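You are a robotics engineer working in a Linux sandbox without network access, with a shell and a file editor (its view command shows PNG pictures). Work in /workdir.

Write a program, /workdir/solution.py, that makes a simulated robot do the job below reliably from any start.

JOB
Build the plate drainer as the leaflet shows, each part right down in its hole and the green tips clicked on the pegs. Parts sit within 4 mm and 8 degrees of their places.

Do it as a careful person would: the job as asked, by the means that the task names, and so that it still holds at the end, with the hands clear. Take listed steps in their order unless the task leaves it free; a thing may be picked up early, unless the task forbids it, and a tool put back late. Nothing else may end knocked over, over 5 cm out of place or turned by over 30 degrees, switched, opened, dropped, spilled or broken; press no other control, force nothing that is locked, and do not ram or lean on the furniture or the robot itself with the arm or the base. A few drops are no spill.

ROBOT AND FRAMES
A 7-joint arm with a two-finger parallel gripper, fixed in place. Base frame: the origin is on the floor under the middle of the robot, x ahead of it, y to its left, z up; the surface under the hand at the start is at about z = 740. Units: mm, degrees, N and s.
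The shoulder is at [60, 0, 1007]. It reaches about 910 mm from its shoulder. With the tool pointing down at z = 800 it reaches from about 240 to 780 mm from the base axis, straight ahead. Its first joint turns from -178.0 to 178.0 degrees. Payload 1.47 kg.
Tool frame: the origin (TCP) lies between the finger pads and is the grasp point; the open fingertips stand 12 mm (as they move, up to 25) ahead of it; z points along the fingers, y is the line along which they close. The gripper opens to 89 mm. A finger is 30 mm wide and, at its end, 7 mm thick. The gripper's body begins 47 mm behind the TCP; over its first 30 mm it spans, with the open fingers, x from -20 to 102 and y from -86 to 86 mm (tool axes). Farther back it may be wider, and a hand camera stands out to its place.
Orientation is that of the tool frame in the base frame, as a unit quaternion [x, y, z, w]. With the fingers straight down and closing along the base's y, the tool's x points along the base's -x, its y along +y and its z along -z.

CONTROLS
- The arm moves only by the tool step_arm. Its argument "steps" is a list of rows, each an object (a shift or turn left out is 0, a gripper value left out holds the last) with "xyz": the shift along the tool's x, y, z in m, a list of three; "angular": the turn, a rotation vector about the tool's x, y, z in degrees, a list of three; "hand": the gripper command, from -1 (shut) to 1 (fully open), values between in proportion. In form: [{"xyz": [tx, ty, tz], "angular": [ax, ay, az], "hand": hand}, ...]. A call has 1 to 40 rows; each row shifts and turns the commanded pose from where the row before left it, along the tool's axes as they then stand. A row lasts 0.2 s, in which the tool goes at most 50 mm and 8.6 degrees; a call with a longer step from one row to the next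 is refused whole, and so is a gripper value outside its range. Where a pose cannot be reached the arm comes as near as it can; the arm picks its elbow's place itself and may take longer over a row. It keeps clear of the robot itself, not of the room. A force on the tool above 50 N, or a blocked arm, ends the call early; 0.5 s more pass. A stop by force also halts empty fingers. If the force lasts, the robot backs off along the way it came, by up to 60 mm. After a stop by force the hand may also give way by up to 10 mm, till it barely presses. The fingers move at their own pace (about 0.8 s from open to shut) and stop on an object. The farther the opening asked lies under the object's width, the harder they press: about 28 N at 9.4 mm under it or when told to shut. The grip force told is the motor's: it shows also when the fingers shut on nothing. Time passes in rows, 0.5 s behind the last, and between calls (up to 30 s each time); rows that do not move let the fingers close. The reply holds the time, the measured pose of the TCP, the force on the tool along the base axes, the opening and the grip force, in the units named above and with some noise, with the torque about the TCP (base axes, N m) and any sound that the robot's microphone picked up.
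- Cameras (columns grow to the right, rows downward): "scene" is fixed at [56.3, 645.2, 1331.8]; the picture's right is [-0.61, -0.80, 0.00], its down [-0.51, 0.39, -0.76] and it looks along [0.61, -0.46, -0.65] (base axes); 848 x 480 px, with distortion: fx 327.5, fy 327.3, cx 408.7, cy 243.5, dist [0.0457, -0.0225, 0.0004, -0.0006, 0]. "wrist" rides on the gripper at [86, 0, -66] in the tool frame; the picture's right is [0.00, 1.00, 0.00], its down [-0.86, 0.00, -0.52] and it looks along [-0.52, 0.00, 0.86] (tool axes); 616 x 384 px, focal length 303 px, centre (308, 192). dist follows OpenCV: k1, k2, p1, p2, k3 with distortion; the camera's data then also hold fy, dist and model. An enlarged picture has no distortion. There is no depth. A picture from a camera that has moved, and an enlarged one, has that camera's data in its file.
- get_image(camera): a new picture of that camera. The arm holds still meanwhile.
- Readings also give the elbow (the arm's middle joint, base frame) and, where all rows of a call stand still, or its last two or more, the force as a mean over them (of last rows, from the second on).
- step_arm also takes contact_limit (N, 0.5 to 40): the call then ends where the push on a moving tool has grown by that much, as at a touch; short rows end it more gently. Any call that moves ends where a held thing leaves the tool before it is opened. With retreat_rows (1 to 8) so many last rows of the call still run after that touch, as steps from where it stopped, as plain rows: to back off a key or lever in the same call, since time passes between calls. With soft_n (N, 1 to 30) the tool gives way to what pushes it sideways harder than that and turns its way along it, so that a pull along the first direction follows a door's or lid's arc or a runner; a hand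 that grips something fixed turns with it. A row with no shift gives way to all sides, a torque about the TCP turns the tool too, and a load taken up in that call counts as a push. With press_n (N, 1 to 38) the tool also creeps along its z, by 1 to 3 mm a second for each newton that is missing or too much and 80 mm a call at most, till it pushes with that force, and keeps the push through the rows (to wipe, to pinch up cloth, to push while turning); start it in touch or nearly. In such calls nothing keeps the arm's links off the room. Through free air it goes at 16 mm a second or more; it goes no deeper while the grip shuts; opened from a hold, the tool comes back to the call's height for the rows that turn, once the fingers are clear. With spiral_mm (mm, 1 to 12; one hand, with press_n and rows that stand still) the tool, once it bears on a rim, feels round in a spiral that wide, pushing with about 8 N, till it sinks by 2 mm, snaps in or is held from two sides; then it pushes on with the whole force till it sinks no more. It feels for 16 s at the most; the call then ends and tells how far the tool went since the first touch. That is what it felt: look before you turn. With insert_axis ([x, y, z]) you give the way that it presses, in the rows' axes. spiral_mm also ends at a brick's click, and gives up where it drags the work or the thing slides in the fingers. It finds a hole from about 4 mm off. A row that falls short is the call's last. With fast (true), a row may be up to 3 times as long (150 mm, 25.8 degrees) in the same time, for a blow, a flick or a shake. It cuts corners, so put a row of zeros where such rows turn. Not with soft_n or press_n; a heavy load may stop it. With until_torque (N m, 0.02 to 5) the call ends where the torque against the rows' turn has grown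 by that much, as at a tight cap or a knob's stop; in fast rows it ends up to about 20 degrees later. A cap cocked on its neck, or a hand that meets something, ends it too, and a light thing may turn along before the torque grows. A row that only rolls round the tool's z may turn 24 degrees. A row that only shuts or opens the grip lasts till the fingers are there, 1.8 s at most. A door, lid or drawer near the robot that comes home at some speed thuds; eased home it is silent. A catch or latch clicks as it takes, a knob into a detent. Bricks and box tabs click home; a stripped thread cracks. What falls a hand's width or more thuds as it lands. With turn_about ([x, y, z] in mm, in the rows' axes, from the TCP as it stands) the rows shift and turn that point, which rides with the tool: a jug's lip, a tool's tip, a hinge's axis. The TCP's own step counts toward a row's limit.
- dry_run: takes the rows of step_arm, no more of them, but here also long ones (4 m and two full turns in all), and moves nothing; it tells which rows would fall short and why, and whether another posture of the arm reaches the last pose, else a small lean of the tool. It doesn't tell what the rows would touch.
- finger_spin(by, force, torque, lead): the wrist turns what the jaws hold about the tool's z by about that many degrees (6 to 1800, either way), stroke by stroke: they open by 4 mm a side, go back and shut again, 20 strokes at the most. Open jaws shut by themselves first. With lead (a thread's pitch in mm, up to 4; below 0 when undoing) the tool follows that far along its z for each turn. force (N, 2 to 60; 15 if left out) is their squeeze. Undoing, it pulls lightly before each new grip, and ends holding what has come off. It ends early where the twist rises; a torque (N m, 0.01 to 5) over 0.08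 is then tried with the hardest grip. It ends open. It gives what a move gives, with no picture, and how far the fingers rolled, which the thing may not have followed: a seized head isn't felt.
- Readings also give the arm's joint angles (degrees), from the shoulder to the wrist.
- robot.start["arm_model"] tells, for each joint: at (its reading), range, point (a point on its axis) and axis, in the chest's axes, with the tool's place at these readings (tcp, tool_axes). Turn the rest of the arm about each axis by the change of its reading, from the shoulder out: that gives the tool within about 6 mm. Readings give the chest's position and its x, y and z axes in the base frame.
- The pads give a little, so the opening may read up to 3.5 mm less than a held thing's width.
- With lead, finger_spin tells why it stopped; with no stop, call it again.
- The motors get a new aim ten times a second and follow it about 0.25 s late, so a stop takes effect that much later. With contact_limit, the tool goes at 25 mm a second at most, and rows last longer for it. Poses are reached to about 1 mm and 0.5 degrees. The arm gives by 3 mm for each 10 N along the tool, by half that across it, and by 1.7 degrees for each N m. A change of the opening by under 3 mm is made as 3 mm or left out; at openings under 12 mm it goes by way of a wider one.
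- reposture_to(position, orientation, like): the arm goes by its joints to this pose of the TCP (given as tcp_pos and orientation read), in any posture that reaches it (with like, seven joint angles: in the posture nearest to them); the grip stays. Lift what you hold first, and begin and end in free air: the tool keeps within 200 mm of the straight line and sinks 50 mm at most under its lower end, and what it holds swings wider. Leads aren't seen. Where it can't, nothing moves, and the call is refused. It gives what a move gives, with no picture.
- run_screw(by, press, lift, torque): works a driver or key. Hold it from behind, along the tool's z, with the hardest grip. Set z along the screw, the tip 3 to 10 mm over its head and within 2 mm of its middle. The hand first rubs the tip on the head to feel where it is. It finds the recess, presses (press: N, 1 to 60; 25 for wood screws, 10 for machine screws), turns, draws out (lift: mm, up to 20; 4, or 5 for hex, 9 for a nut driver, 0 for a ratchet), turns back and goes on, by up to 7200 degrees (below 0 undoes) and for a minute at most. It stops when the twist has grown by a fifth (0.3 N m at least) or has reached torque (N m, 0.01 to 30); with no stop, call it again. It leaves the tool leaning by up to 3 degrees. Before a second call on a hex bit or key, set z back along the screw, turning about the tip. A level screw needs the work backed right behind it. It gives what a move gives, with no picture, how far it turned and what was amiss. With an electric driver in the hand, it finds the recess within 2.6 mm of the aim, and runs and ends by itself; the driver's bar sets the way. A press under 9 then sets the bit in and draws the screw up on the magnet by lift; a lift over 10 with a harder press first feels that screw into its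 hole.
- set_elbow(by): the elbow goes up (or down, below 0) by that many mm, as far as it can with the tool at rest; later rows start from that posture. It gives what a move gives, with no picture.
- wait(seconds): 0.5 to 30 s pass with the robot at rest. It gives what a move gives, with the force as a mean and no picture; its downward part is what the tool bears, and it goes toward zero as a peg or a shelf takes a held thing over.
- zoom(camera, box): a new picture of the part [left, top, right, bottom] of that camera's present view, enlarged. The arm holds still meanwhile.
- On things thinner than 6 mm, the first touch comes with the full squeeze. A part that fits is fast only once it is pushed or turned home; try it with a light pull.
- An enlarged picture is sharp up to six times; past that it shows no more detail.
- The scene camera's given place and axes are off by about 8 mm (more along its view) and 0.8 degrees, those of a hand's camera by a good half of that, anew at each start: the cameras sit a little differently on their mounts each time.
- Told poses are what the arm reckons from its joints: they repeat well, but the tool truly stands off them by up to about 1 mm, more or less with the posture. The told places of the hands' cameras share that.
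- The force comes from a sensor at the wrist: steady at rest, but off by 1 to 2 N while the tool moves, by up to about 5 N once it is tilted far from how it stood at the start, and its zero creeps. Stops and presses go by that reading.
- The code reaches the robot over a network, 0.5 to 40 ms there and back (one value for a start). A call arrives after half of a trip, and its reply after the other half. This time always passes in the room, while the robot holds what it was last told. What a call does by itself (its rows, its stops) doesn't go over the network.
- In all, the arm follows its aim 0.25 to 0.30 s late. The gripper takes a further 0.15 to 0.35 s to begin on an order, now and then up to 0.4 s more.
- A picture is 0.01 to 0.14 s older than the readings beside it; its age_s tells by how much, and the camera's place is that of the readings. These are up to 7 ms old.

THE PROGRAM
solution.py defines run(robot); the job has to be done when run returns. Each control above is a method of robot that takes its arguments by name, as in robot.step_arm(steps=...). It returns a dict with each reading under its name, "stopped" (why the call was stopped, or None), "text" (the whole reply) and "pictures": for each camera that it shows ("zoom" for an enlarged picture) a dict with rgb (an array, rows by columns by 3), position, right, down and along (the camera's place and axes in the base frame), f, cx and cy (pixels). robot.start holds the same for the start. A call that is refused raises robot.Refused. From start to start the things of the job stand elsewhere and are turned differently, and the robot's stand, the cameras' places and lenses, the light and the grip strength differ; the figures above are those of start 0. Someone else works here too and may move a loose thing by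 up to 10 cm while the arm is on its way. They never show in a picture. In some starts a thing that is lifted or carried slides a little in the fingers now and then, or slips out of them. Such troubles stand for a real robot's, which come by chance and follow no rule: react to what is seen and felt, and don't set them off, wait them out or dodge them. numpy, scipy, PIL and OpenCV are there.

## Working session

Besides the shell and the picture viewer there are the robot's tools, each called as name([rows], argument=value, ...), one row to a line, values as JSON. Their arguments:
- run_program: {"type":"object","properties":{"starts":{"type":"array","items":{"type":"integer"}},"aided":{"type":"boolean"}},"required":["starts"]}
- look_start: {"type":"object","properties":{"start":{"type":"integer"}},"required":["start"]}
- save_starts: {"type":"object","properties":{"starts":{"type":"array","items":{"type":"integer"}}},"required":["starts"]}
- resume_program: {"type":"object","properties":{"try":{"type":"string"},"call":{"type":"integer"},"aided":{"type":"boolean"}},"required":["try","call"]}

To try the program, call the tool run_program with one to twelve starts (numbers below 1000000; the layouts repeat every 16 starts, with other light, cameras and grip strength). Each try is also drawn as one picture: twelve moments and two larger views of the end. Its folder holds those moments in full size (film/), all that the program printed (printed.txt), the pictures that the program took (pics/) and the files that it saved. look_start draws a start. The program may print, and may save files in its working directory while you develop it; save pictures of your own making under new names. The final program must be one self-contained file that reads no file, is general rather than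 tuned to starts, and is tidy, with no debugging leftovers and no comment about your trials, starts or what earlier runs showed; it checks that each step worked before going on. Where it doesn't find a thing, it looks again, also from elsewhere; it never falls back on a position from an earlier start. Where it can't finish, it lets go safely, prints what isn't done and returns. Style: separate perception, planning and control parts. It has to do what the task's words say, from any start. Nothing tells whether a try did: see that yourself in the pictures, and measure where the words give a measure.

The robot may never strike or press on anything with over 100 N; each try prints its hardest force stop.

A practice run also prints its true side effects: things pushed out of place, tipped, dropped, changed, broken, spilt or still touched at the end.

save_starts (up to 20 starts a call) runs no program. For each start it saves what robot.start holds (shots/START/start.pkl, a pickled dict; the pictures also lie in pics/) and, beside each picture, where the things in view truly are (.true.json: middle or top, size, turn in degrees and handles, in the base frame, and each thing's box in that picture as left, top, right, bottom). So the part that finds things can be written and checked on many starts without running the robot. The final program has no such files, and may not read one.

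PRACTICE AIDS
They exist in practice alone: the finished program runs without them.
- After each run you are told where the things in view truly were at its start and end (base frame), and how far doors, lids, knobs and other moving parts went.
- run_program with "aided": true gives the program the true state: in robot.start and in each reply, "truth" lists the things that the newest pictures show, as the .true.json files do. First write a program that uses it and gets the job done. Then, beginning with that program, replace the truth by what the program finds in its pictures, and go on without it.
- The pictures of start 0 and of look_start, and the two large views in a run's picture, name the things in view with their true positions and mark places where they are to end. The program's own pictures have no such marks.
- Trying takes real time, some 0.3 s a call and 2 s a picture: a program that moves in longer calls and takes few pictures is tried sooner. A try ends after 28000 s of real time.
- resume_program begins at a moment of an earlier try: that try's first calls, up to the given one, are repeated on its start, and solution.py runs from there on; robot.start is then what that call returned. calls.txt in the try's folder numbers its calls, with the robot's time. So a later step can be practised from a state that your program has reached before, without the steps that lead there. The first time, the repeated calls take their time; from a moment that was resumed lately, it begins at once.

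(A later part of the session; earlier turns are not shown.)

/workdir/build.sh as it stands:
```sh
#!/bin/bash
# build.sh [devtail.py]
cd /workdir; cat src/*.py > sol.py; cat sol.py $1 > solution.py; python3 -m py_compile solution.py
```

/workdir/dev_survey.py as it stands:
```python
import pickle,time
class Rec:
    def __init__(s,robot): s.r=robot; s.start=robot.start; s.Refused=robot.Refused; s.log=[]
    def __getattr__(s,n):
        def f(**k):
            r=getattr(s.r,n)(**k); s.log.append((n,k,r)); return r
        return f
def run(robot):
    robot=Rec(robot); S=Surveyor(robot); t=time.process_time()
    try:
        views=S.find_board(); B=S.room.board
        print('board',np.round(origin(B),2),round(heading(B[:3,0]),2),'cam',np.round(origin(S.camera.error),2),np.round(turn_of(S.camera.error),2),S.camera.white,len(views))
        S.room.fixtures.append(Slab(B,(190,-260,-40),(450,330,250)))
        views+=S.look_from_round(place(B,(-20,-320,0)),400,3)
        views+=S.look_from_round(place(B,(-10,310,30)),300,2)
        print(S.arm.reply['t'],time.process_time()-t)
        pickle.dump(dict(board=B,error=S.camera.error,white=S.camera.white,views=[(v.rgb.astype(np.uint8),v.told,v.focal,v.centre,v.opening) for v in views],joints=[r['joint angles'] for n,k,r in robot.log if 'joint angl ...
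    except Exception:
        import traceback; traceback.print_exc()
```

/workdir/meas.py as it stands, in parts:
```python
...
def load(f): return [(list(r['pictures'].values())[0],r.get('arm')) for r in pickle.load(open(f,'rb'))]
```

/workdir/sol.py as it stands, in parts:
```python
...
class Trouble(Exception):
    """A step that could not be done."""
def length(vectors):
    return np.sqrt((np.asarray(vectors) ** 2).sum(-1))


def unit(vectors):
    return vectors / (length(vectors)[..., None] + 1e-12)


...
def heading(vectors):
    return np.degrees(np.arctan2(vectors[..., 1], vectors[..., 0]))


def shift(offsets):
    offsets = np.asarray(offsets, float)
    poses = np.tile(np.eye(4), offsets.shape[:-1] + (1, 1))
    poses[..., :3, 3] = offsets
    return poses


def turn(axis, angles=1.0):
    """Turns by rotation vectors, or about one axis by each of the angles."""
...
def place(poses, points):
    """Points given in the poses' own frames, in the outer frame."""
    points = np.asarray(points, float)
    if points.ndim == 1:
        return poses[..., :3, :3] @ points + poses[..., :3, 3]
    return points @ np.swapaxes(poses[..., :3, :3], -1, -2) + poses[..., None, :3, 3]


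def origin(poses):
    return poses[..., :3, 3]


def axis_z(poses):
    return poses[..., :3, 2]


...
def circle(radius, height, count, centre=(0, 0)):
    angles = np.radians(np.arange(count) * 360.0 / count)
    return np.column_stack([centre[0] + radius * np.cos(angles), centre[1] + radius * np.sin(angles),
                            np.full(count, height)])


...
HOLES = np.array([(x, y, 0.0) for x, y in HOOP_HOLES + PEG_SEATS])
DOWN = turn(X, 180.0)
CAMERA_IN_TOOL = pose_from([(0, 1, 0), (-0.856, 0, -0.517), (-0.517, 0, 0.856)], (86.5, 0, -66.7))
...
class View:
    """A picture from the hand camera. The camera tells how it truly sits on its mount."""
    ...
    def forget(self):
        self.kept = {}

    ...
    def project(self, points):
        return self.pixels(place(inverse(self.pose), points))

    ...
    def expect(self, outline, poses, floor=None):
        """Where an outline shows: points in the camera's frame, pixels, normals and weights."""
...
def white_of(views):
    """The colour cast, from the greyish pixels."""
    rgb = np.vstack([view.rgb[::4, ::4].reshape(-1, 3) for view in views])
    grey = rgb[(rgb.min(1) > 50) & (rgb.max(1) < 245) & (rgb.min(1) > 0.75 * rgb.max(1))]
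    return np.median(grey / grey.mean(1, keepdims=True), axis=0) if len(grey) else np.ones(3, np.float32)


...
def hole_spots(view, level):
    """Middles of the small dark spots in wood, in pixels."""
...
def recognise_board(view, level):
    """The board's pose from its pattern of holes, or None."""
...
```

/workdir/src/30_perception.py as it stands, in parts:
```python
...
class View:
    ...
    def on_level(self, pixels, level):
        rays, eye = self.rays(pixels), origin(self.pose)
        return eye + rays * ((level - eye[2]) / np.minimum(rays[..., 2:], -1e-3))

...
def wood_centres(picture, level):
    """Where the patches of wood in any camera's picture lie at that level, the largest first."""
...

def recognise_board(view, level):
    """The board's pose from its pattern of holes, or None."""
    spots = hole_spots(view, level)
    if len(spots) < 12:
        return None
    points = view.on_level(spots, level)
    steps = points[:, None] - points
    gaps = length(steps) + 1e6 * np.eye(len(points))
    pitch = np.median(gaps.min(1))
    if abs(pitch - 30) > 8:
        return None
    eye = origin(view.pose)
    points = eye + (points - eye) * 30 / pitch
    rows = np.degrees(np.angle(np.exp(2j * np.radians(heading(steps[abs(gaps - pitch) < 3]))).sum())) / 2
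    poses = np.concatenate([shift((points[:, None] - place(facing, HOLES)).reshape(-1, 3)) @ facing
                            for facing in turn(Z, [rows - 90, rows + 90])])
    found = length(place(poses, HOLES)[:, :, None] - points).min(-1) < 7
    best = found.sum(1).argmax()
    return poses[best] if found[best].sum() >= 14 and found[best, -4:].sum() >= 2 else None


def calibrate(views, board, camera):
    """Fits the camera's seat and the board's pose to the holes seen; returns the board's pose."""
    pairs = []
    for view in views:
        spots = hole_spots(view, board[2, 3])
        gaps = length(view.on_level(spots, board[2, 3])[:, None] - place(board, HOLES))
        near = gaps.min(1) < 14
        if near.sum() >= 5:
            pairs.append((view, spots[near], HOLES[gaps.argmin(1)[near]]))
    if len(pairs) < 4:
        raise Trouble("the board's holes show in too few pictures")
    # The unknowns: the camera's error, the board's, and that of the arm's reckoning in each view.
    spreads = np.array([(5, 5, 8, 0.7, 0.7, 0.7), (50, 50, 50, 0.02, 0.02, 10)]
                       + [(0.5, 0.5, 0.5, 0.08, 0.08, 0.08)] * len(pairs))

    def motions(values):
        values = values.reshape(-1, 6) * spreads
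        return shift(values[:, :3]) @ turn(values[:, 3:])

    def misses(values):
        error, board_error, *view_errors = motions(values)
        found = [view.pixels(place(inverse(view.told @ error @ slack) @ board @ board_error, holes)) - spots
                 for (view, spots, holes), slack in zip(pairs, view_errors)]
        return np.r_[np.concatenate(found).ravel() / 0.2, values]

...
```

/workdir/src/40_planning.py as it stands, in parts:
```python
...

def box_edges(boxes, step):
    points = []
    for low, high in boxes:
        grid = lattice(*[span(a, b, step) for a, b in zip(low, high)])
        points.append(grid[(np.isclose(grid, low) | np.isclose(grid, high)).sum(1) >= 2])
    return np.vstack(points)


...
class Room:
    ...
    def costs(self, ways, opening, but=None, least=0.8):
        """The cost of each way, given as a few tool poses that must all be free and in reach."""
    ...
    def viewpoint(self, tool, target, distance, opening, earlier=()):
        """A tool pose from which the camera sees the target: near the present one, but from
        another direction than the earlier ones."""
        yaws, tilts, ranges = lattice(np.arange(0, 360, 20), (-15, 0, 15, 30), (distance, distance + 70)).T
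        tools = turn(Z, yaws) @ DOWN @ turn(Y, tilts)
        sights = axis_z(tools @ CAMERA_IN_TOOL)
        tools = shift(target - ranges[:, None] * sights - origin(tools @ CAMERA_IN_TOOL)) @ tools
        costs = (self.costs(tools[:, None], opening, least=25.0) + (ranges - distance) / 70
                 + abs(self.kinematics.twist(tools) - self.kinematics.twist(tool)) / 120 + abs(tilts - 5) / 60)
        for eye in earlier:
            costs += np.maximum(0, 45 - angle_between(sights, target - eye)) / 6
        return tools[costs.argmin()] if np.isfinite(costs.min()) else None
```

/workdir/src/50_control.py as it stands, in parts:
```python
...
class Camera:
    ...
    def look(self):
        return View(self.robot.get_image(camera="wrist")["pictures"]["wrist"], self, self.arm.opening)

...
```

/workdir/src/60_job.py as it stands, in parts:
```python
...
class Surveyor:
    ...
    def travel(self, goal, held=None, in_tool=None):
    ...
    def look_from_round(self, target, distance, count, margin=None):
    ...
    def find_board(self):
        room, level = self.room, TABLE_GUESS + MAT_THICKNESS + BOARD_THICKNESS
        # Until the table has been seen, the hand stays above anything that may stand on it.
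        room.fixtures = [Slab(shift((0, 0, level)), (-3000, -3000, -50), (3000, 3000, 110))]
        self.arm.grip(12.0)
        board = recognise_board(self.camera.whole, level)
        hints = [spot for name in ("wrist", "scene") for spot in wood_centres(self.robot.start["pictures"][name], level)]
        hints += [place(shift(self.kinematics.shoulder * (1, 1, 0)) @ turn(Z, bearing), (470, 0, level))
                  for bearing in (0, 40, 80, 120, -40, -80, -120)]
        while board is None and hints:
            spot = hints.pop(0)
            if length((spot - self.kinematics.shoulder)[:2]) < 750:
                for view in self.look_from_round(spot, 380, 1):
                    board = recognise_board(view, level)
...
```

View /workdir/tmp/m.png

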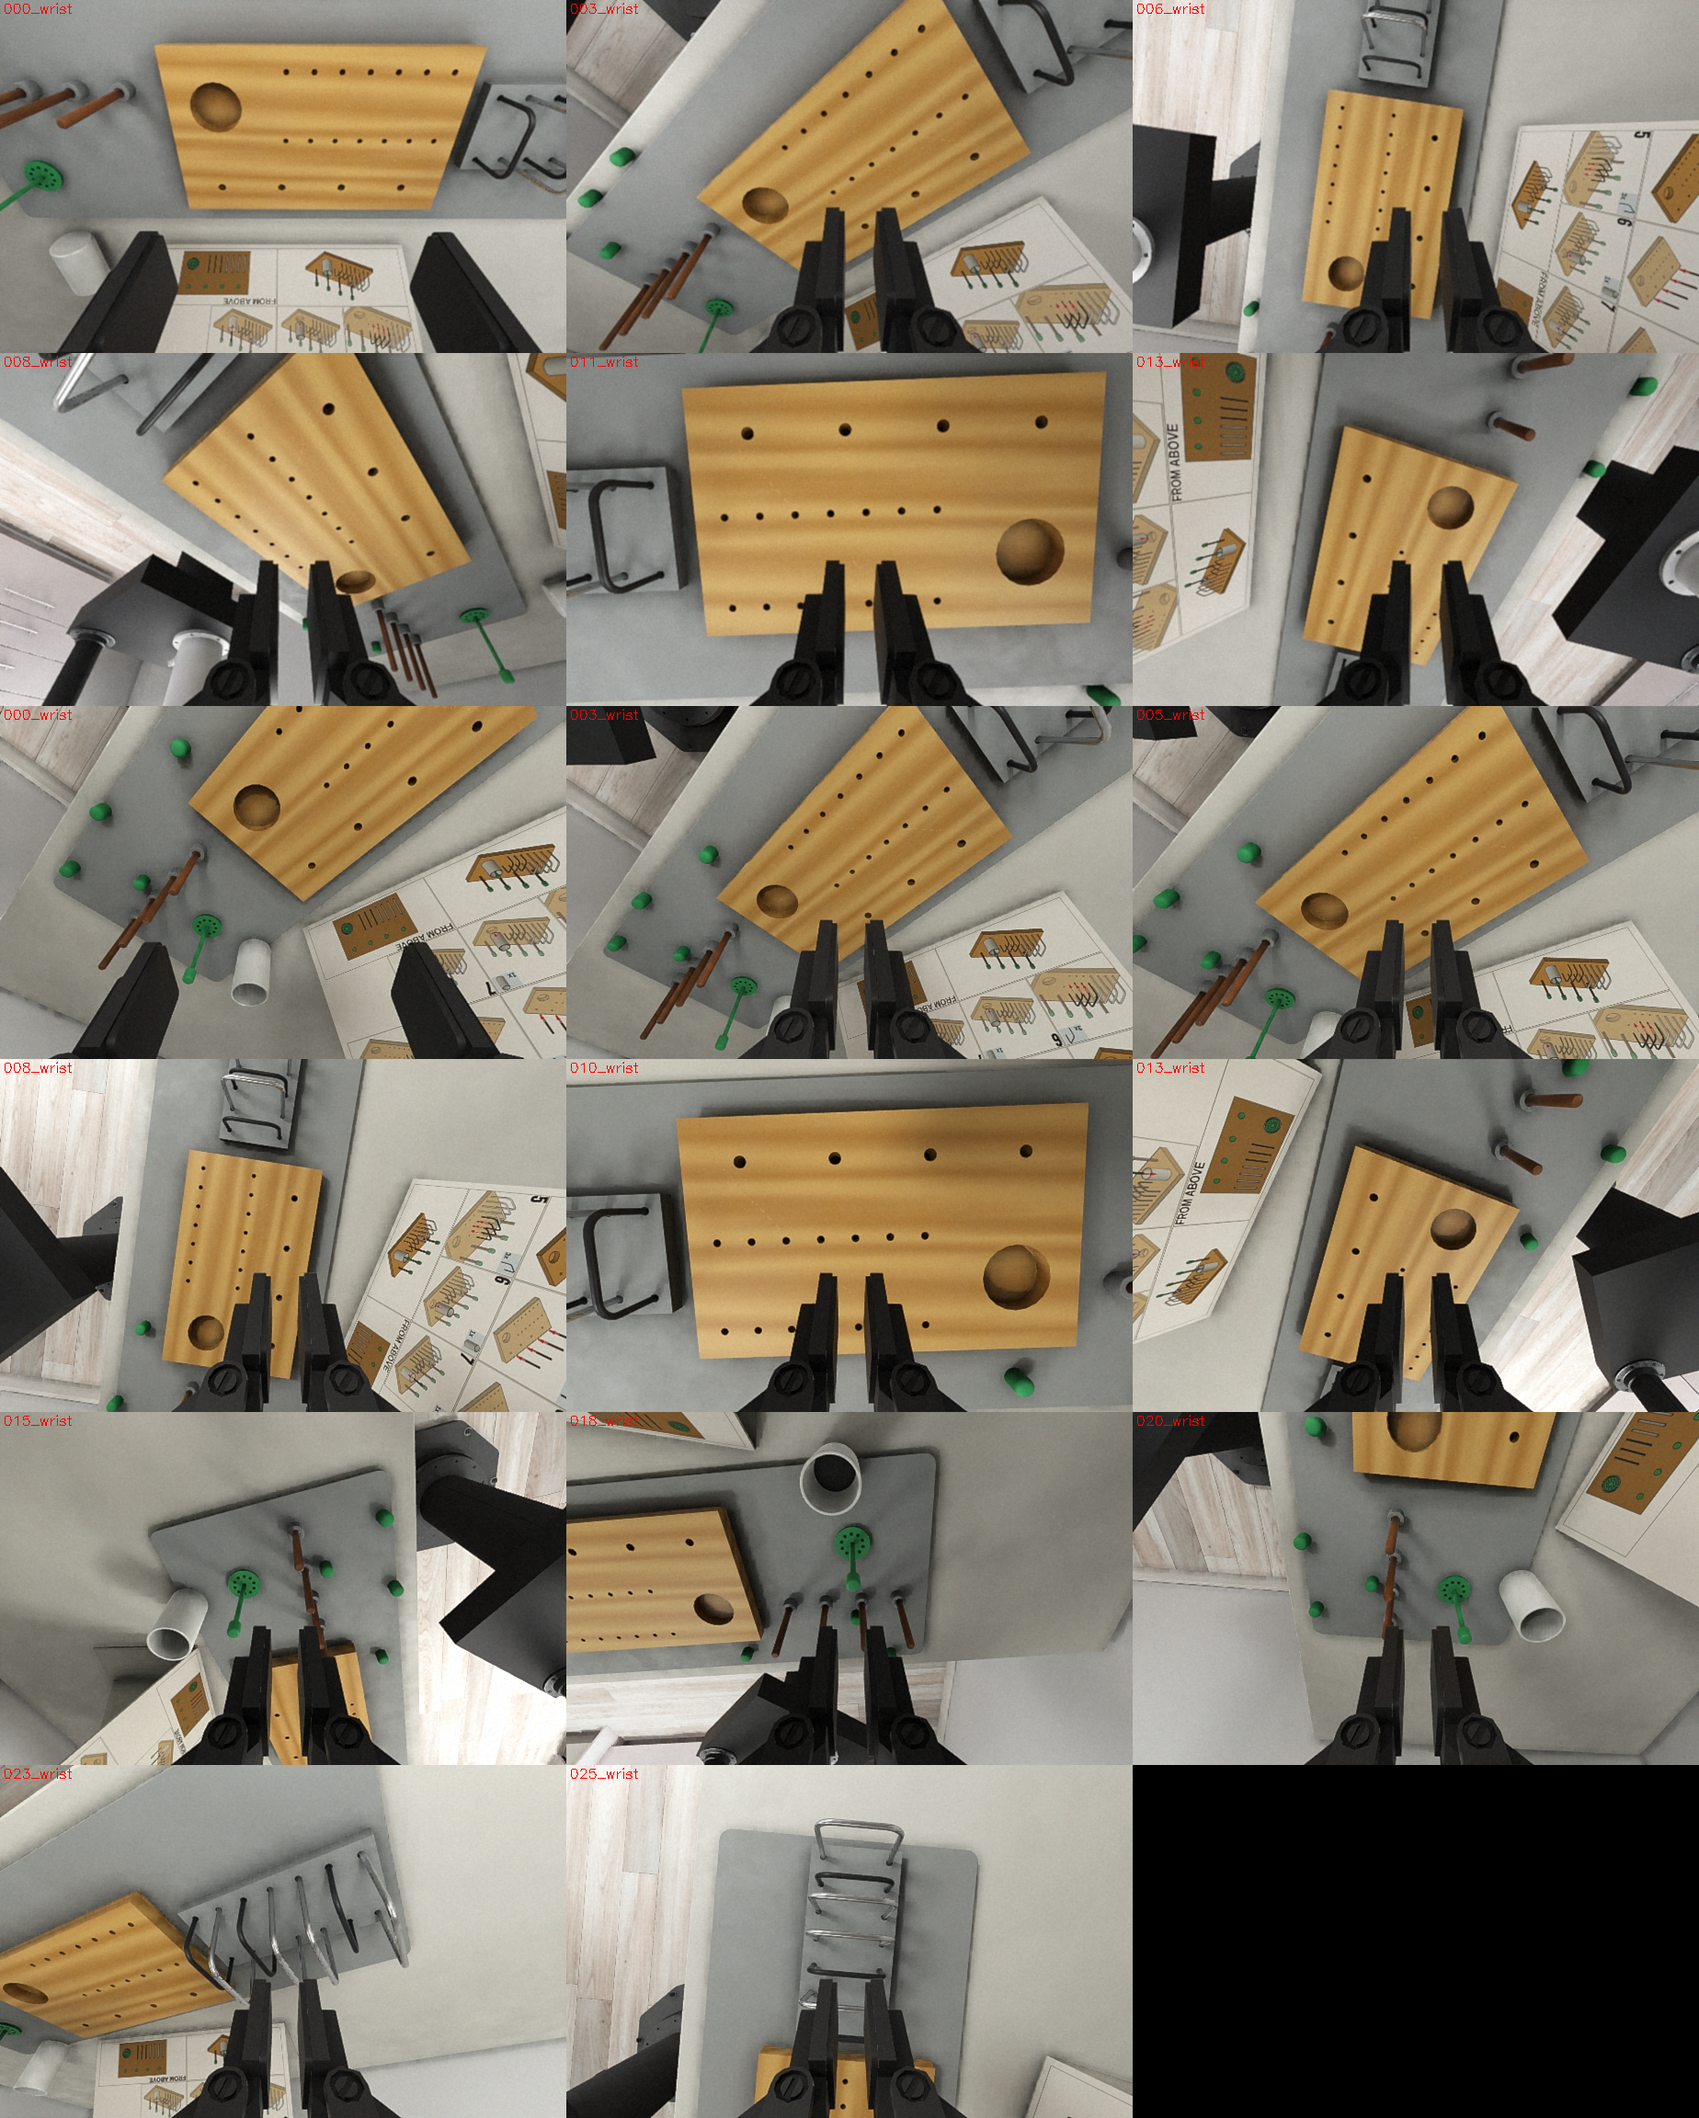

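```bash
cd /workdir && cat runs/007_start0/pics/003_wrist.json; echo; cat > dv.py <<'EOF'
import json,glob,pickle,os,time,sys
import numpy as np,cv2
from PIL import Image
from sol import *
np.set_printoptions(precision=2,suppress=True,linewidth=150)
class Cam:
    def __init__(s,error=None,white=None):
        s.error=np.eye(4) if error is None else error; s.white=np.ones(3,np.float32) if white is None else white
def pic(png):
    j=json.load(open(png[:-4]+'.json')); j=dict(j); j['rgb']=np.array(Image.open(png).convert('RGB')); return j
def mkview(t,cam):
    rgb,told,f,c,op=t
    return View(dict(rgb=rgb,right=told[:3,0],down=told[:3,1],along=told[:3,2],position=told[:3,3],f=f,cx=c[0]+.5,cy=c[1]+.5),cam,op)
def survey(path):
    d=pickle.load(open(path,'rb')); cam=Cam(d['error'],d['white'])
    return d['board'],cam,[mkview(t,cam) for t in d['views']]
def draw(view,items,scale=2,crop=None,floor=None):
    im=cv2.resize(view.rgb.astype(np.uint8),None,fx=scale,fy=scale,interpolation=cv2.INTER_CUBIC)
    for kind,pose,col in items:
        _,px,n,w=view.expect(kind.outline,pose,floor)
        for p in px[w>0]:
            q=((p+.5)*scale-.5); cv2.circle(im,(int(round(q[0])),int(round(q[1]))),0 if scale<3 else 1,col,-1)
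    if crop is not None:
        c=(view.project(crop[0])+.5)*scale; r=crop[1]
        im=cv2.getRectSubPix(im,(2*r,2*r),(float(c[0]),float(c[1])))
    return im
def sheet(ims,cols,out='tmp/m.png'):
    h=max(i.shape[0] for i in ims); w=max(i.shape[1] for i in ims); rows=(len(ims)+cols-1)//cols
    S=np.zeros((rows*h,cols*w,3),np.uint8)
    for k,i in enumerate(ims): S[k//cols*h:k//cols*h+i.shape[0],k%cols*w:k%cols*w+i.shape[1]]=i
    Image.fromarray(S).save(out)
EOF
cat > t1.py <<'EOF'
from dv import *
cam=Cam()
for st in (0,1,2,3):
    vs=[View(pic(p),cam,12 if i else 88) for i,p in enumerate(sorted(glob.glob(f'runs/007_start{st}/pics/*wrist.png')))]
    cam.white=white_of(vs[1:6])
    for v in vs[:8]:
        v.forget(); b=recognise_board(v,776); s=hole_spots(v,776)
        print(st,len(s),None if b is None else (origin(b),heading(b[:3,0])))
EOF
python3 t1.py
```

```text
{"position": [362.3, 262.4, 1065.5], "right": [0.6534, 0.7571, -0.0005], "down": [0.6472, -0.5583, 0.5189], "along": [0.3926, -0.3394, -0.8548], "f": 303.0, "cx": 308.0, "cy": 192.0, "age_s": 0.033}
0 23 (array([491.12, 149.84, 783.72]), np.float64(-0.18886012407813269))
0 17 (array([496.34, 155.15, 783.69]), np.float64(-0.20806881170717875))
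0 18 (array([504.72, 152.24, 786.27]), np.float64(-0.09519868819897681))
0 16 (array([511.08, 150.33, 780.38]), np.float64(0.07016738706020931))
0 14 (array([505.65, 140.16, 786.6 ]), np.float64(-0.111260670958913))
0 10 None
1 15 None
1 16 (array([288.33, 492.02, 777.  ]), np.float64(44.935247968011886))
1 18 (array([288.71, 491.86, 777.46]), np.float64(44.86496928889522))
1 19 (array([288.26, 487.77, 776.37]), np.float64(43.84978769770922))
1 14 (array([286.78, 490.68, 777.42]), np.float64(45.00050220286866))
1 12 None
1 3 None
1 12 None
2 17 (array([288.69, 491.18, 782.86]), np.float64(45.198385401204085))
2 17 (array([288.17, 490.63, 784.38]), np.float64(44.982919913575785))
2 20 (array([289.4 , 484.58, 782.45]), np.float64(44.21607786224354))
2 14 (array([281.44, 489.86, 784.17]), np.float64(45.085800438833374))
2 12 None
2 2 None
2 12 None
2 3 None
3 2 None
3 14 None
3 0 None
3 14 None
3 1 None
3 19 (array([428.22, 347.32, 782.08]), np.float64(44.94788225902367))
3 22 (array([428.95, 347.04, 782.08]), np.float64(44.82965365626633))
3 14 None
```

```bash
cd /workdir && python3 - <<'EOF'
import re
p='src/30_perception.py'; s=open(p).read()
a=s.index('def recognise_board'); b=s.index('    # The unknowns:')
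s=s[:a]+'''def recognise_board(view, level):
    """The board's rough pose from its pattern of holes, with the spots seen and the holes that
    they are; or None."""
    spots = hole_spots(view, level)
    if len(spots) < 12:
        return None
    points = view.on_level(spots, level)
    steps = points[:, None] - points
    gaps = length(steps) + 1e6 * np.eye(len(points))
    pitch = np.median(gaps.min(1))
    if abs(pitch - 30) > 8:
        return None
    eye = origin(view.pose)
    points = eye + (points - eye) * 30 / pitch
    rows = np.degrees(np.angle(np.exp(2j * np.radians(heading(steps[abs(gaps - pitch) < 3]))).sum())) / 2
    poses = np.concatenate([shift((points[:, None] - place(facing, HOLES)).reshape(-1, 3)) @ facing
                            for facing in turn(Z, [rows - 90, rows + 90])])
    misses = length(place(poses, HOLES)[:, :, None] - points)
    best = np.minimum(misses.min(-1), 7).sum(1).argmin()
    found = misses[best].min(-1) < 7
    if found.sum() < 13 or found[-4:].sum() < 2:
        return None
    return poses[best], spots[misses[best].argmin(-1)[found]], HOLES[found]


def calibrate(sightings, board, camera):
    """Fits the camera's seat and the board's pose to the holes seen; returns the board's pose."""
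'''+s[b:]
s=s.replace("* len(pairs))","* len(sightings))").replace("zip(pairs, view_errors)","zip(sightings, view_errors)")
open(p,'w').write(s)

p='src/40_planning.py'; s=open(p).read()
s=s.replace('''        tools = turn(Z, yaws) @ DOWN @ turn(Y, tilts)
        sights = axis_z(tools @ CAMERA_IN_TOOL)
        tools = shift(target - ranges[:, None] * sights - origin(tools @ CAMERA_IN_TOOL)) @ tools
''','''        tools = looking_at(target, ranges, yaws, tilts)
        sights = target - origin(tools @ CAMERA_IN_TOOL)
''')
s=s.replace('''def box_edges(''','''def looking_at(target, distances, yaws, tilts):
    """Tool poses that have the target in the middle of what the camera sees beyond the fingers."""
    tools = turn(Z, yaws) @ DOWN @ turn(Y, tilts)
    spots = np.asarray(distances, float)[..., None] * unit(np.array([0, -0.16, 1.0]))
    return shift(target - origin(tools @ CAMERA_IN_TOOL @ shift(spots))) @ tools


def box_edges(''')
open(p,'w').write(s)

p='src/60_job.py'; s=open(p).read()
a=s.index('        board = recognise_board(self.camera.whole')
s=s[:a]+'''        seen = recognise_board(self.camera.whole, level)
        hints = [spot for name in ("wrist", "scene") for spot in wood_centres(self.robot.start["pictures"][name], level)]
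        hints += [place(shift(self.kinematics.shoulder * (1, 1, 0)) @ turn(Z, bearing), (470, 0, level))
                  for bearing in (0, 40, 80, 120, -40, -80, -120)]
        while seen is None and hints:
            spot = hints.pop(0)
            if length((spot - self.kinematics.shoulder)[:2]) < 750:
                for view in self.look_from_round(spot, 380, 1):
                    seen = recognise_board(view, level)
        if seen is None:
            raise Trouble("the board was not found")
        board, side, sightings = seen[0], np.sign(self.kinematics.twist(self.arm.aim)), []
        for twist, tilt, distance in ((120, 0, 350), (75, 25, 450), (25, -12, 340), (-15, 20, 260), (-70, 5, 400),
                                      (-20, 0, 380), (20, 15, 300), (50, 0, 400)):
            tool = looking_at(origin(board), distance, self.kinematics.bearing(board) + side * twist, tilt)
            if len(sightings) < 5 and np.isfinite(room.costs(tool[None, None], 12.0)[0]) and self.travel(tool):
                view = self.camera.look()
                seen = recognise_board(view, level)
                sightings += [(view, *seen[1:])] if seen else []
        if len(sightings) < 3:
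            raise Trouble("the board's holes show in too few pictures")
        views = [sighting[0] for sighting in sightings]
        self.camera.white = white_of(views)
        room.board = calibrate(sightings, board, self.camera)
        for view in views:
            view.forget()
        return views


'''
open(p,'w').write(s)
EOF
sed -i 's/(-10,310,30)),300,2)/(-10,310,30)),300,3)/' dev_survey.py && ./build.sh dev_survey.py
```

```text
(no output)
```

run_program(starts=[0,1,2,3,4,5,6,7])

```text
start 0: the program ran to its end; ended at 39 s after 23 calls; force stops 0; side effects: none; picture: runs/008_start0/film.png
truly, at the start (base frame, mm): tall plate hoop middle [490.0, 558.0, 804.0], turned -90.0 degrees; tall plate hoop middle [490.0, 492.0, 804.0], turned -90.0 degrees; tall plate hoop middle [490.0, 459.0, 804.0], turned -90.0 degrees; tall plate hoop middle [490.0, 393.0, 804.0], turned -90.0 degrees; low saucer hoop middle [490.0, 522.0, 788.0], turned -90.0 degrees; low saucer hoop middle [490.0, 423.0, 788.0], turned -90.0 degrees; low saucer hoop middle [490.0, 357.0, 788.0], turned -90.0 degrees; glass peg middle [445.0, -80.0, 807.0], turned -90.0 degrees; glass peg middle [445.0, -136.0, 807.0], turned -90.0 degrees; glass peg middle [445.0, -192.0, 807.0], turned -90.0 degrees; glass peg middle [445.0, -248.0, 807.0], turned -90.0 degrees; cutlery pot middle [726.0, -227.0, 768.0], turned 90.0 degrees; pot drain insert middle [565.0, -230.0, 809.0], turned 33.0 degrees; peg tip middle [302.0, -67.0, 751.0], turned -9.0 degrees; peg tip middle [304.0, -163.0, 751.0], turned 109.0 degrees; peg tip middle [368.0, -226.0, 761.0], turned 91.0 degrees
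truly, at the end (base frame, mm): tall plate hoop middle [490.0, 558.0, 804.0], turned -90.0 degrees; tall plate hoop middle [490.0, 492.0, 804.0], turned -90.0 degrees; tall plate hoop middle [490.0, 459.0, 804.0], turned -90.0 degrees; tall plate hoop middle [490.0, 393.0, 804.0], turned -90.0 degrees; low saucer hoop middle [490.0, 522.0, 788.0], turned -90.0 degrees; low saucer hoop middle [490.0, 423.0, 788.0], turned -90.0 degrees; low saucer hoop middle [490.0, 357.0, 788.0], turned -90.0 degrees; glass peg middle [445.0, -80.0, 807.0], turned -90.0 degrees; glass peg middle [445.0, -136.0, 807.0], turned -90.0 degrees; glass peg middle [445.0, -192.0, 807.0], turned -90.0 degrees; glass peg middle [445.0, -248.0, 807.0], turned -90.0 degrees; cutlery pot middle [726.0, -227.0, 768.0], turned 90.0 degrees; pot drain insert middle [565.0, -230.0, 809.0], turned 33.0 degrees; peg tip middle [302.0, -67.0, 751.0], turned -9.0 degrees; peg tip middle [304.0, -163.0, 751.0], turned 109.0 degrees; peg tip middle [368.0, -226.0, 761.0], turned 91.0 degrees
board [500.63 145.56 776.26] 0.02 cam [-3.78  2.02 10.58] [-0.46 -0.13 -0.19] [1.0186758 1.0082988 0.9752066] 5
39.0 1.53214878

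start 1: the program ran to its end; ended at 42 s after 25 calls; force stops 0; side effects: none; picture: runs/008_start1/film.png
truly, at the start (base frame, mm): tall plate hoop middle [-13.0, 777.0, 804.0], turned -45.0 degrees; tall plate hoop middle [34.0, 730.0, 804.0], turned -45.0 degrees; tall plate hoop middle [57.0, 707.0, 804.0], turned -45.0 degrees; tall plate hoop middle [104.0, 660.0, 804.0], turned -45.0 degrees; low saucer hoop middle [13.0, 751.0, 788.0], turned -45.0 degrees; low saucer hoop middle [83.0, 681.0, 788.0], turned -45.0 degrees; low saucer hoop middle [129.0, 634.0, 788.0], turned -45.0 degrees; glass peg middle [407.0, 293.0, 807.0], turned -45.0 degrees; glass peg middle [446.0, 254.0, 807.0], turned -45.0 degrees; glass peg middle [486.0, 214.0, 807.0], turned -45.0 degrees; glass peg middle [525.0, 175.0, 807.0], turned -45.0 degrees; cutlery pot middle [607.0, 363.0, 797.0], turned 128.0 degrees; pot drain insert middle [547.0, 286.0, 809.0], turned -134.0 degrees; peg tip middle [273.0, 294.0, 761.0], turned 113.0 degrees; peg tip middle [349.0, 175.0, 761.0], turned -77.0 degrees; peg tip middle [457.0, 200.0, 761.0], turned -60.0 degrees
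truly, at the end (base frame, mm): tall plate hoop middle [-13.0, 777.0, 804.0], turned -45.0 degrees; tall plate hoop middle [34.0, 730.0, 804.0], turned -45.0 degrees; tall plate hoop middle [57.0, 707.0, 804.0], turned -45.0 degrees; tall plate hoop middle [104.0, 660.0, 804.0], turned -45.0 degrees; low saucer hoop middle [13.0, 751.0, 788.0], turned -45.0 degrees; low saucer hoop middle [83.0, 681.0, 788.0], turned -45.0 degrees; low saucer hoop middle [129.0, 634.0, 788.0], turned -45.0 degrees; glass peg middle [407.0, 293.0, 807.0], turned -45.0 degrees; glass peg middle [446.0, 254.0, 807.0], turned -45.0 degrees; glass peg middle [486.0, 214.0, 807.0], turned -45.0 degrees; glass peg middle [525.0, 175.0, 807.0], turned -45.0 degrees; cutlery pot middle [607.0, 363.0, 797.0], turned 128.0 degrees; pot drain insert middle [547.0, 286.0, 809.0], turned -134.0 degrees; peg tip middle [273.0, 294.0, 761.0], turned 113.0 degrees; peg tip middle [349.0, 175.0, 761.0], turned -77.0 degrees; peg tip middle [457.0, 200.0, 761.0], turned -60.0 degrees
board [288.14 491.21 775.46] 44.93 cam [-0.15 -1.28  1.41] [ 0.02 -0.03 -0.06] [1.0229357  1.0151515  0.96325874] 5
42.4 1.761703663

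start 2: the program ran to its end; ended at 42 s after 23 calls; force stops 0; side effects: none; picture: runs/008_start2/film.png
truly, at the start (base frame, mm): tall plate hoop middle [-13.0, 777.0, 804.0], turned -45.0 degrees; tall plate hoop middle [34.0, 730.0, 804.0], turned -45.0 degrees; tall plate hoop middle [57.0, 707.0, 804.0], turned -45.0 degrees; tall plate hoop middle [104.0, 660.0, 804.0], turned -45.0 degrees; low saucer hoop middle [13.0, 751.0, 788.0], turned -45.0 degrees; low saucer hoop middle [83.0, 681.0, 788.0], turned -45.0 degrees; low saucer hoop middle [129.0, 634.0, 788.0], turned -45.0 degrees; glass peg middle [407.0, 293.0, 807.0], turned -45.0 degrees; glass peg middle [446.0, 254.0, 807.0], turned -45.0 degrees; glass peg middle [486.0, 214.0, 807.0], turned -45.0 degrees; glass peg middle [525.0, 175.0, 807.0], turned -45.0 degrees; cutlery pot middle [634.0, 343.0, 797.0], turned 55.0 degrees; pot drain insert middle [513.0, 387.0, 809.0], turned 32.0 degrees; peg tip middle [271.0, 258.0, 761.0], turned -117.0 degrees; peg tip middle [404.0, 216.0, 761.0], turned 19.0 degrees; peg tip middle [406.0, 74.0, 749.0], turned -42.0 degrees
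truly, at the end (base frame, mm): tall plate hoop middle [-13.0, 777.0, 804.0], turned -45.0 degrees; tall plate hoop middle [34.0, 730.0, 804.0], turned -45.0 degrees; tall plate hoop middle [57.0, 707.0, 804.0], turned -45.0 degrees; tall plate hoop middle [104.0, 660.0, 804.0], turned -45.0 degrees; low saucer hoop middle [13.0, 751.0, 788.0], turned -45.0 degrees; low saucer hoop middle [83.0, 681.0, 788.0], turned -45.0 degrees; low saucer hoop middle [129.0, 634.0, 788.0], turned -45.0 degrees; glass peg middle [407.0, 293.0, 807.0], turned -45.0 degrees; glass peg middle [446.0, 254.0, 807.0], turned -45.0 degrees; glass peg middle [486.0, 214.0, 807.0], turned -45.0 degrees; glass peg middle [525.0, 175.0, 807.0], turned -45.0 degrees; cutlery pot middle [634.0, 343.0, 797.0], turned 55.0 degrees; pot drain insert middle [513.0, 387.0, 809.0], turned 32.0 degrees; peg tip middle [271.0, 258.0, 761.0], turned -117.0 degrees; peg tip middle [404.0, 216.0, 761.0], turned 19.0 degrees; peg tip middle [406.0, 74.0, 749.0], turned -42.0 degrees
board [286.33 491.41 777.45] 44.91 cam [-0.12 -3.32  4.92] [0.26 0.23 0.09] [1.0097848 1.0051546 0.9875   ] 5
42.4 1.714801293

start 3: the program ran to its end; ended at 46 s after 25 calls; force stops 0; side effects: none; picture: runs/008_start3/film.png
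truly, at the start (base frame, mm): tall plate hoop middle [128.0, 635.0, 804.0], turned -45.0 degrees; tall plate hoop middle [175.0, 589.0, 804.0], turned -45.0 degrees; tall plate hoop middle [198.0, 565.0, 804.0], turned -45.0 degrees; tall plate hoop middle [245.0, 519.0, 804.0], turned -45.0 degrees; low saucer hoop middle [154.0, 610.0, 788.0], turned -45.0 degrees; low saucer hoop middle [224.0, 540.0, 788.0], turned -45.0 degrees; low saucer hoop middle [271.0, 493.0, 788.0], turned -45.0 degrees; glass peg middle [548.0, 152.0, 807.0], turned -45.0 degrees; glass peg middle [588.0, 112.0, 807.0], turned -45.0 degrees; glass peg middle [627.0, 73.0, 807.0], turned -45.0 degrees; glass peg middle [667.0, 33.0, 807.0], turned -45.0 degrees; cutlery pot middle [854.0, 239.0, 768.0], turned 127.0 degrees; pot drain insert middle [662.0, 194.0, 809.0], turned 133.0 degrees; peg tip middle [552.0, 100.0, 761.0], turned 32.0 degrees; peg tip middle [501.0, 23.0, 761.0], turned 26.0 degrees; peg tip middle [519.0, -39.0, 749.0], turned -41.0 degrees
truly, at the end (base frame, mm): tall plate hoop middle [128.0, 635.0, 804.0], turned -45.0 degrees; tall plate hoop middle [175.0, 589.0, 804.0], turned -45.0 degrees; tall plate hoop middle [198.0, 565.0, 804.0], turned -45.0 degrees; tall plate hoop middle [245.0, 519.0, 804.0], turned -45.0 degrees; low saucer hoop middle [154.0, 610.0, 788.0], turned -45.0 degrees; low saucer hoop middle [224.0, 540.0, 788.0], turned -45.0 degrees; low saucer hoop middle [271.0, 493.0, 788.0], turned -45.0 degrees; glass peg middle [548.0, 152.0, 807.0], turned -45.0 degrees; glass peg middle [588.0, 112.0, 807.0], turned -45.0 degrees; glass peg middle [627.0, 73.0, 807.0], turned -45.0 degrees; glass peg middle [667.0, 33.0, 807.0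], turned -45.0 degrees; cutlery pot middle [854.0, 239.0, 768.0], turned 127.0 degrees; pot drain insert middle [662.0, 194.0, 809.0], turned 133.0 degrees; peg tip middle [552.0, 100.0, 761.0], turned 32.0 degrees; peg tip middle [501.0, 23.0, 761.0], turned 26.0 degrees; peg tip middle [519.0, -39.0, 749.0], turned -41.0 degrees
board [428.74 350.16 776.36] 44.97 cam [2.25 0.22 4.81] [ 0.12 -0.62  0.05] [1.0552148 1.0074626 0.9375   ] 5
46.2 1.720093239

start 4: the program ran to its end; ended at 36 s after 23 calls; force stops 0; side effects: none; picture: runs/008_start4/film.png
truly, at the start (base frame, mm): tall plate hoop middle [93.0, 671.0, 804.0], turned -45.0 degrees; tall plate hoop middle [140.0, 624.0, 804.0], turned -45.0 degrees; tall plate hoop middle [163.0, 601.0, 804.0], turned -45.0 degrees; tall plate hoop middle [210.0, 554.0, 804.0], turned -45.0 degrees; low saucer hoop middle [119.0, 645.0, 788.0], turned -45.0 degrees; low saucer hoop middle [189.0, 575.0, 788.0], turned -45.0 degrees; low saucer hoop middle [235.0, 528.0, 788.0], turned -45.0 degrees; glass peg middle [513.0, 187.0, 807.0], turned -45.0 degrees; glass peg middle [552.0, 148.0, 807.0], turned -45.0 degrees; glass peg middle [592.0, 108.0, 807.0], turned -45.0 degrees; glass peg middle [631.0, 69.0, 807.0], turned -45.0 degrees; cutlery pot middle [592.0, 261.0, 797.0], turned 106.0 degrees; pot drain insert middle [720.0, 246.0, 809.0], turned -57.0 degrees; peg tip middle [398.0, 101.0, 751.0], turned 157.0 degrees; peg tip middle [499.0, 107.0, 761.0], turned -98.0 degrees; peg tip middle [501.0, -4.0, 749.0], turned -53.0 degrees
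truly, at the end (base frame, mm): tall plate hoop middle [93.0, 671.0, 804.0], turned -45.0 degrees; tall plate hoop middle [140.0, 624.0, 804.0], turned -45.0 degrees; tall plate hoop middle [163.0, 601.0, 804.0], turned -45.0 degrees; tall plate hoop middle [210.0, 554.0, 804.0], turned -45.0 degrees; low saucer hoop middle [119.0, 645.0, 788.0], turned -45.0 degrees; low saucer hoop middle [189.0, 575.0, 788.0], turned -45.0 degrees; low saucer hoop middle [235.0, 528.0, 788.0], turned -45.0 degrees; glass peg middle [513.0, 187.0, 807.0], turned -45.0 degrees; glass peg middle [552.0, 148.0, 807.0], turned -45.0 degrees; glass peg middle [592.0, 108.0, 807.0], turned -45.0 degrees; glass peg middle [631.0, 69.0, 807.0], turned -45.0 degrees; cutlery pot middle [592.0, 261.0, 797.0], turned 106.0 degrees; pot drain insert middle [720.0, 246.0, 809.0], turned -57.0 degrees; peg tip middle [398.0, 101.0, 751.0], turned 157.0 degrees; peg tip middle [499.0, 107.0, 761.0], turned -98.0 degrees; peg tip middle [501.0, -4.0, 749.0], turned -53.0 degrees
board [393.09 385.76 777.73] 44.98 cam [0.02 0.41 1.43] [ 0.09 -0.03 -0.16] [0.9696    1.012407  1.0183876] 5
35.9 1.5969742130000002

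start 5: the program ran to its end; ended at 38 s after 23 calls; force stops 0; side effects: none; picture: runs/008_start5/film.png
truly, at the start (base frame, mm): tall plate hoop middle [440.0, 558.0, 804.0], turned -90.0 degrees; tall plate hoop middle [440.0, 492.0, 804.0], turned -90.0 degrees; tall plate hoop middle [440.0, 459.0, 804.0], turned -90.0 degrees; tall plate hoop middle [440.0, 393.0, 804.0], turned -90.0 degrees; low saucer hoop middle [440.0, 522.0, 788.0], turned -90.0 degrees; low saucer hoop middle [440.0, 423.0, 788.0], turned -90.0 degrees; low saucer hoop middle [440.0, 357.0, 788.0], turned -90.0 degrees; glass peg middle [395.0, -80.0, 807.0], turned -90.0 degrees; glass peg middle [395.0, -136.0, 807.0], turned -90.0 degrees; glass peg middle [395.0, -192.0, 807.0], turned -90.0 degrees; glass peg middle [395.0, -248.0, 807.0], turned -90.0 degrees; cutlery pot middle [507.0, -186.0, 797.0], turned 89.0 degrees; pot drain insert middle [594.0, -136.0, 809.0], turned -162.0 degrees; peg tip middle [312.0, 0.0, 761.0], turned 146.0 degrees; peg tip middle [357.0, -101.0, 761.0], turned 135.0 degrees; peg tip middle [272.0, -202.0, 761.0], turned -18.0 degrees
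truly, at the end (base frame, mm): tall plate hoop middle [440.0, 558.0, 804.0], turned -90.0 degrees; tall plate hoop middle [440.0, 492.0, 804.0], turned -90.0 degrees; tall plate hoop middle [440.0, 459.0, 804.0], turned -90.0 degrees; tall plate hoop middle [440.0, 393.0, 804.0], turned -90.0 degrees; low saucer hoop middle [440.0, 522.0, 788.0], turned -90.0 degrees; low saucer hoop middle [440.0, 423.0, 788.0], turned -90.0 degrees; low saucer hoop middle [440.0, 357.0, 788.0], turned -90.0 degrees; glass peg middle [395.0, -80.0, 807.0], turned -90.0 degrees; glass peg middle [395.0, -136.0, 807.0], turned -90.0 degrees; glass peg middle [395.0, -192.0, 807.0], turned -90.0 degrees; glass peg middle [395.0, -248.0, 807.0], turned -90.0 degrees; cutlery pot middle [507.0, -186.0, 797.0], turned 89.0 degrees; pot drain insert middle [594.0, -136.0, 809.0], turned -162.0 degrees; peg tip middle [312.0, 0.0, 761.0], turned 146.0 degrees; peg tip middle [357.0, -101.0, 761.0], turned 135.0 degrees; peg tip middle [272.0, -202.0, 761.0], turned -18.0 degrees
board [450.42 144.02 776.11] 0.13 cam [-0.49  0.45  6.58] [0.4  0.07 0.32] [0.9913044 1.0134357 0.9983687] 5
38.0 1.341718817

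start 6: the program ran to its end; ended at 38 s after 23 calls; force stops 0; side effects: none; picture: runs/008_start6/film.png
truly, at the start (base frame, mm): tall plate hoop middle [22.0, 741.0, 804.0], turned -45.0 degrees; tall plate hoop middle [69.0, 695.0, 804.0], turned -45.0 degrees; tall plate hoop middle [92.0, 671.0, 804.0], turned -45.0 degrees; tall plate hoop middle [139.0, 625.0, 804.0], turned -45.0 degrees; low saucer hoop middle [48.0, 716.0, 788.0], turned -45.0 degrees; low saucer hoop middle [118.0, 646.0, 788.0], turned -45.0 degrees; low saucer hoop middle [165.0, 599.0, 788.0], turned -45.0 degrees; glass peg middle [442.0, 258.0, 807.0], turned -45.0 degrees; glass peg middle [482.0, 218.0, 807.0], turned -45.0 degrees; glass peg middle [521.0, 179.0, 807.0], turned -45.0 degrees; glass peg middle [561.0, 139.0, 807.0], turned -45.0 degrees; cutlery pot middle [565.0, 306.0, 797.0], turned -150.0 degrees; pot drain insert middle [696.0, 432.0, 756.0], turned 130.0 degrees; peg tip middle [345.0, 238.0, 761.0], turned -74.0 degrees; peg tip middle [409.0, 126.0, 761.0], turned 70.0 degrees; peg tip middle [495.0, 158.0, 761.0], turned 49.0 degrees
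truly, at the end (base frame, mm): tall plate hoop middle [22.0, 741.0, 804.0], turned -45.0 degrees; tall plate hoop middle [69.0, 695.0, 804.0], turned -45.0 degrees; tall plate hoop middle [92.0, 671.0, 804.0], turned -45.0 degrees; tall plate hoop middle [139.0, 625.0, 804.0], turned -45.0 degrees; low saucer hoop middle [48.0, 716.0, 788.0], turned -45.0 degrees; low saucer hoop middle [118.0, 646.0, 788.0], turned -45.0 degrees; low saucer hoop middle [165.0, 599.0, 788.0], turned -45.0 degrees; glass peg middle [442.0, 258.0, 807.0], turned -45.0 degrees; glass peg middle [482.0, 218.0, 807.0], turned -45.0 degrees; glass peg middle [521.0, 179.0, 807.0], turned -45.0 degrees; glass peg middle [561.0, 139.0, 807.0], turned -45.0 degrees; cutlery pot middle [565.0, 306.0, 797.0], turned -150.0 degrees; pot drain insert middle [696.0, 432.0, 756.0], turned 130.0 degrees; peg tip middle [345.0, 238.0, 761.0], turned -74.0 degrees; peg tip middle [409.0, 126.0, 761.0], turned 70.0 degrees; peg tip middle [495.0, 158.0, 761.0], turned 49.0 degrees
board [320.81 456.85 778.29] 45.04 cam [-9.75  3.37 -5.  ] [ 0.16 -0.    0.53] [1.0184501  1.0142566  0.97019374] 5
38.1 1.607591496

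start 7: the program ran to its end; ended at 50 s after 31 calls; force stops 0; side effects: none; picture: runs/008_start7/film.png
truly, at the start (base frame, mm): tall plate hoop middle [22.0, 741.0, 804.0], turned -45.0 degrees; tall plate hoop middle [69.0, 695.0, 804.0], turned -45.0 degrees; tall plate hoop middle [92.0, 671.0, 804.0], turned -45.0 degrees; tall plate hoop middle [139.0, 625.0, 804.0], turned -45.0 degrees; low saucer hoop middle [48.0, 716.0, 788.0], turned -45.0 degrees; low saucer hoop middle [118.0, 646.0, 788.0], turned -45.0 degrees; low saucer hoop middle [165.0, 599.0, 788.0], turned -45.0 degrees; glass peg middle [442.0, 258.0, 807.0], turned -45.0 degrees; glass peg middle [482.0, 218.0, 807.0], turned -45.0 degrees; glass peg middle [521.0, 179.0, 807.0], turned -45.0 degrees; glass peg middle [561.0, 139.0, 807.0], turned -45.0 degrees; cutlery pot middle [514.0, 302.0, 797.0], turned -38.0 degrees; pot drain insert middle [625.0, 304.0, 809.0], turned 119.0 degrees; peg tip middle [312.0, 257.0, 761.0], turned 86.0 degrees; peg tip middle [425.0, 210.0, 761.0], turned -124.0 degrees; peg tip middle [507.0, 135.0, 761.0], turned -102.0 degrees
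truly, at the end (base frame, mm): tall plate hoop middle [22.0, 741.0, 804.0], turned -45.0 degrees; tall plate hoop middle [69.0, 695.0, 804.0], turned -45.0 degrees; tall plate hoop middle [92.0, 671.0, 804.0], turned -45.0 degrees; tall plate hoop middle [139.0, 625.0, 804.0], turned -45.0 degrees; low saucer hoop middle [48.0, 716.0, 788.0], turned -45.0 degrees; low saucer hoop middle [118.0, 646.0, 788.0], turned -45.0 degrees; low saucer hoop middle [165.0, 599.0, 788.0], turned -45.0 degrees; glass peg middle [442.0, 258.0, 807.0], turned -45.0 degrees; glass peg middle [482.0, 218.0, 807.0], turned -45.0 degrees; glass peg middle [521.0, 179.0, 807.0], turned -45.0 degrees; glass peg middle [561.0, 139.0, 807.0], turned -45.0 degrees; cutlery pot middle [514.0, 302.0, 797.0], turned -38.0 degrees; pot drain insert middle [625.0, 304.0, 809.0], turned 119.0 degrees; peg tip middle [312.0, 257.0, 761.0], turned 86.0 degrees; peg tip middle [425.0, 210.0, 761.0], turned -124.0 degrees; peg tip middle [507.0, 135.0, 761.0], turned -102.0 degrees
board [320.91 455.8  776.67] 44.97 cam [ 0.37 -1.45 -2.94] [-0.12  0.42  0.04] [1.0409166 1.        0.9598145] 5
50.4 2.2349521589999997
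```

```bash
cd /workdir && python3 - <<'EOF'
import json
t=json.load(open(__import__('glob').glob('shots/0/pics/*scene.true.json')[0]))
print(type(t), (t if isinstance(t,list) else t.get('things',t))[11:14])
EOF
cat > t2.py <<'EOF'
from dv import *
ims=[]
for st in (0,3,6):
    B,cam,vs=survey(f'runs/008_start{st}/survey.pkl')
    ims+=[v.rgb.astype(np.uint8) for v in vs[5:]]
sheet(ims,3)
EOF
python3 t2.py
```

```text
<class 'dict'> [{'name': 'cutlery pot', 'centre': [726.0, -227.0, 768.0], 'size': [58.0, 58.0, 95.0], 'yaw': 90.0, 'tilt': 90, 'foot_top_z': [734.0, 803.0], 'box': [477, 160, 509, 185]}, {'name': 'pot drain insert', 'centre': [565.0, -230.0, 809.0], 'size': [49.0, 49.0, 118.0], 'yaw': 33.0, 'tilt': 0, 'foot_top_z': [750.0, 868.0], 'box': [522, 162, 541, 200]}, {'name': 'peg tip', 'centre': [302.0, -67.0, 751.0], 'size': [19.0, 19.0, 22.0], 'yaw': -9.0, 'tilt': 0, 'foot_top_z': [740.0, 761.0], 'box': [569, 255, 578, 266]}]
```

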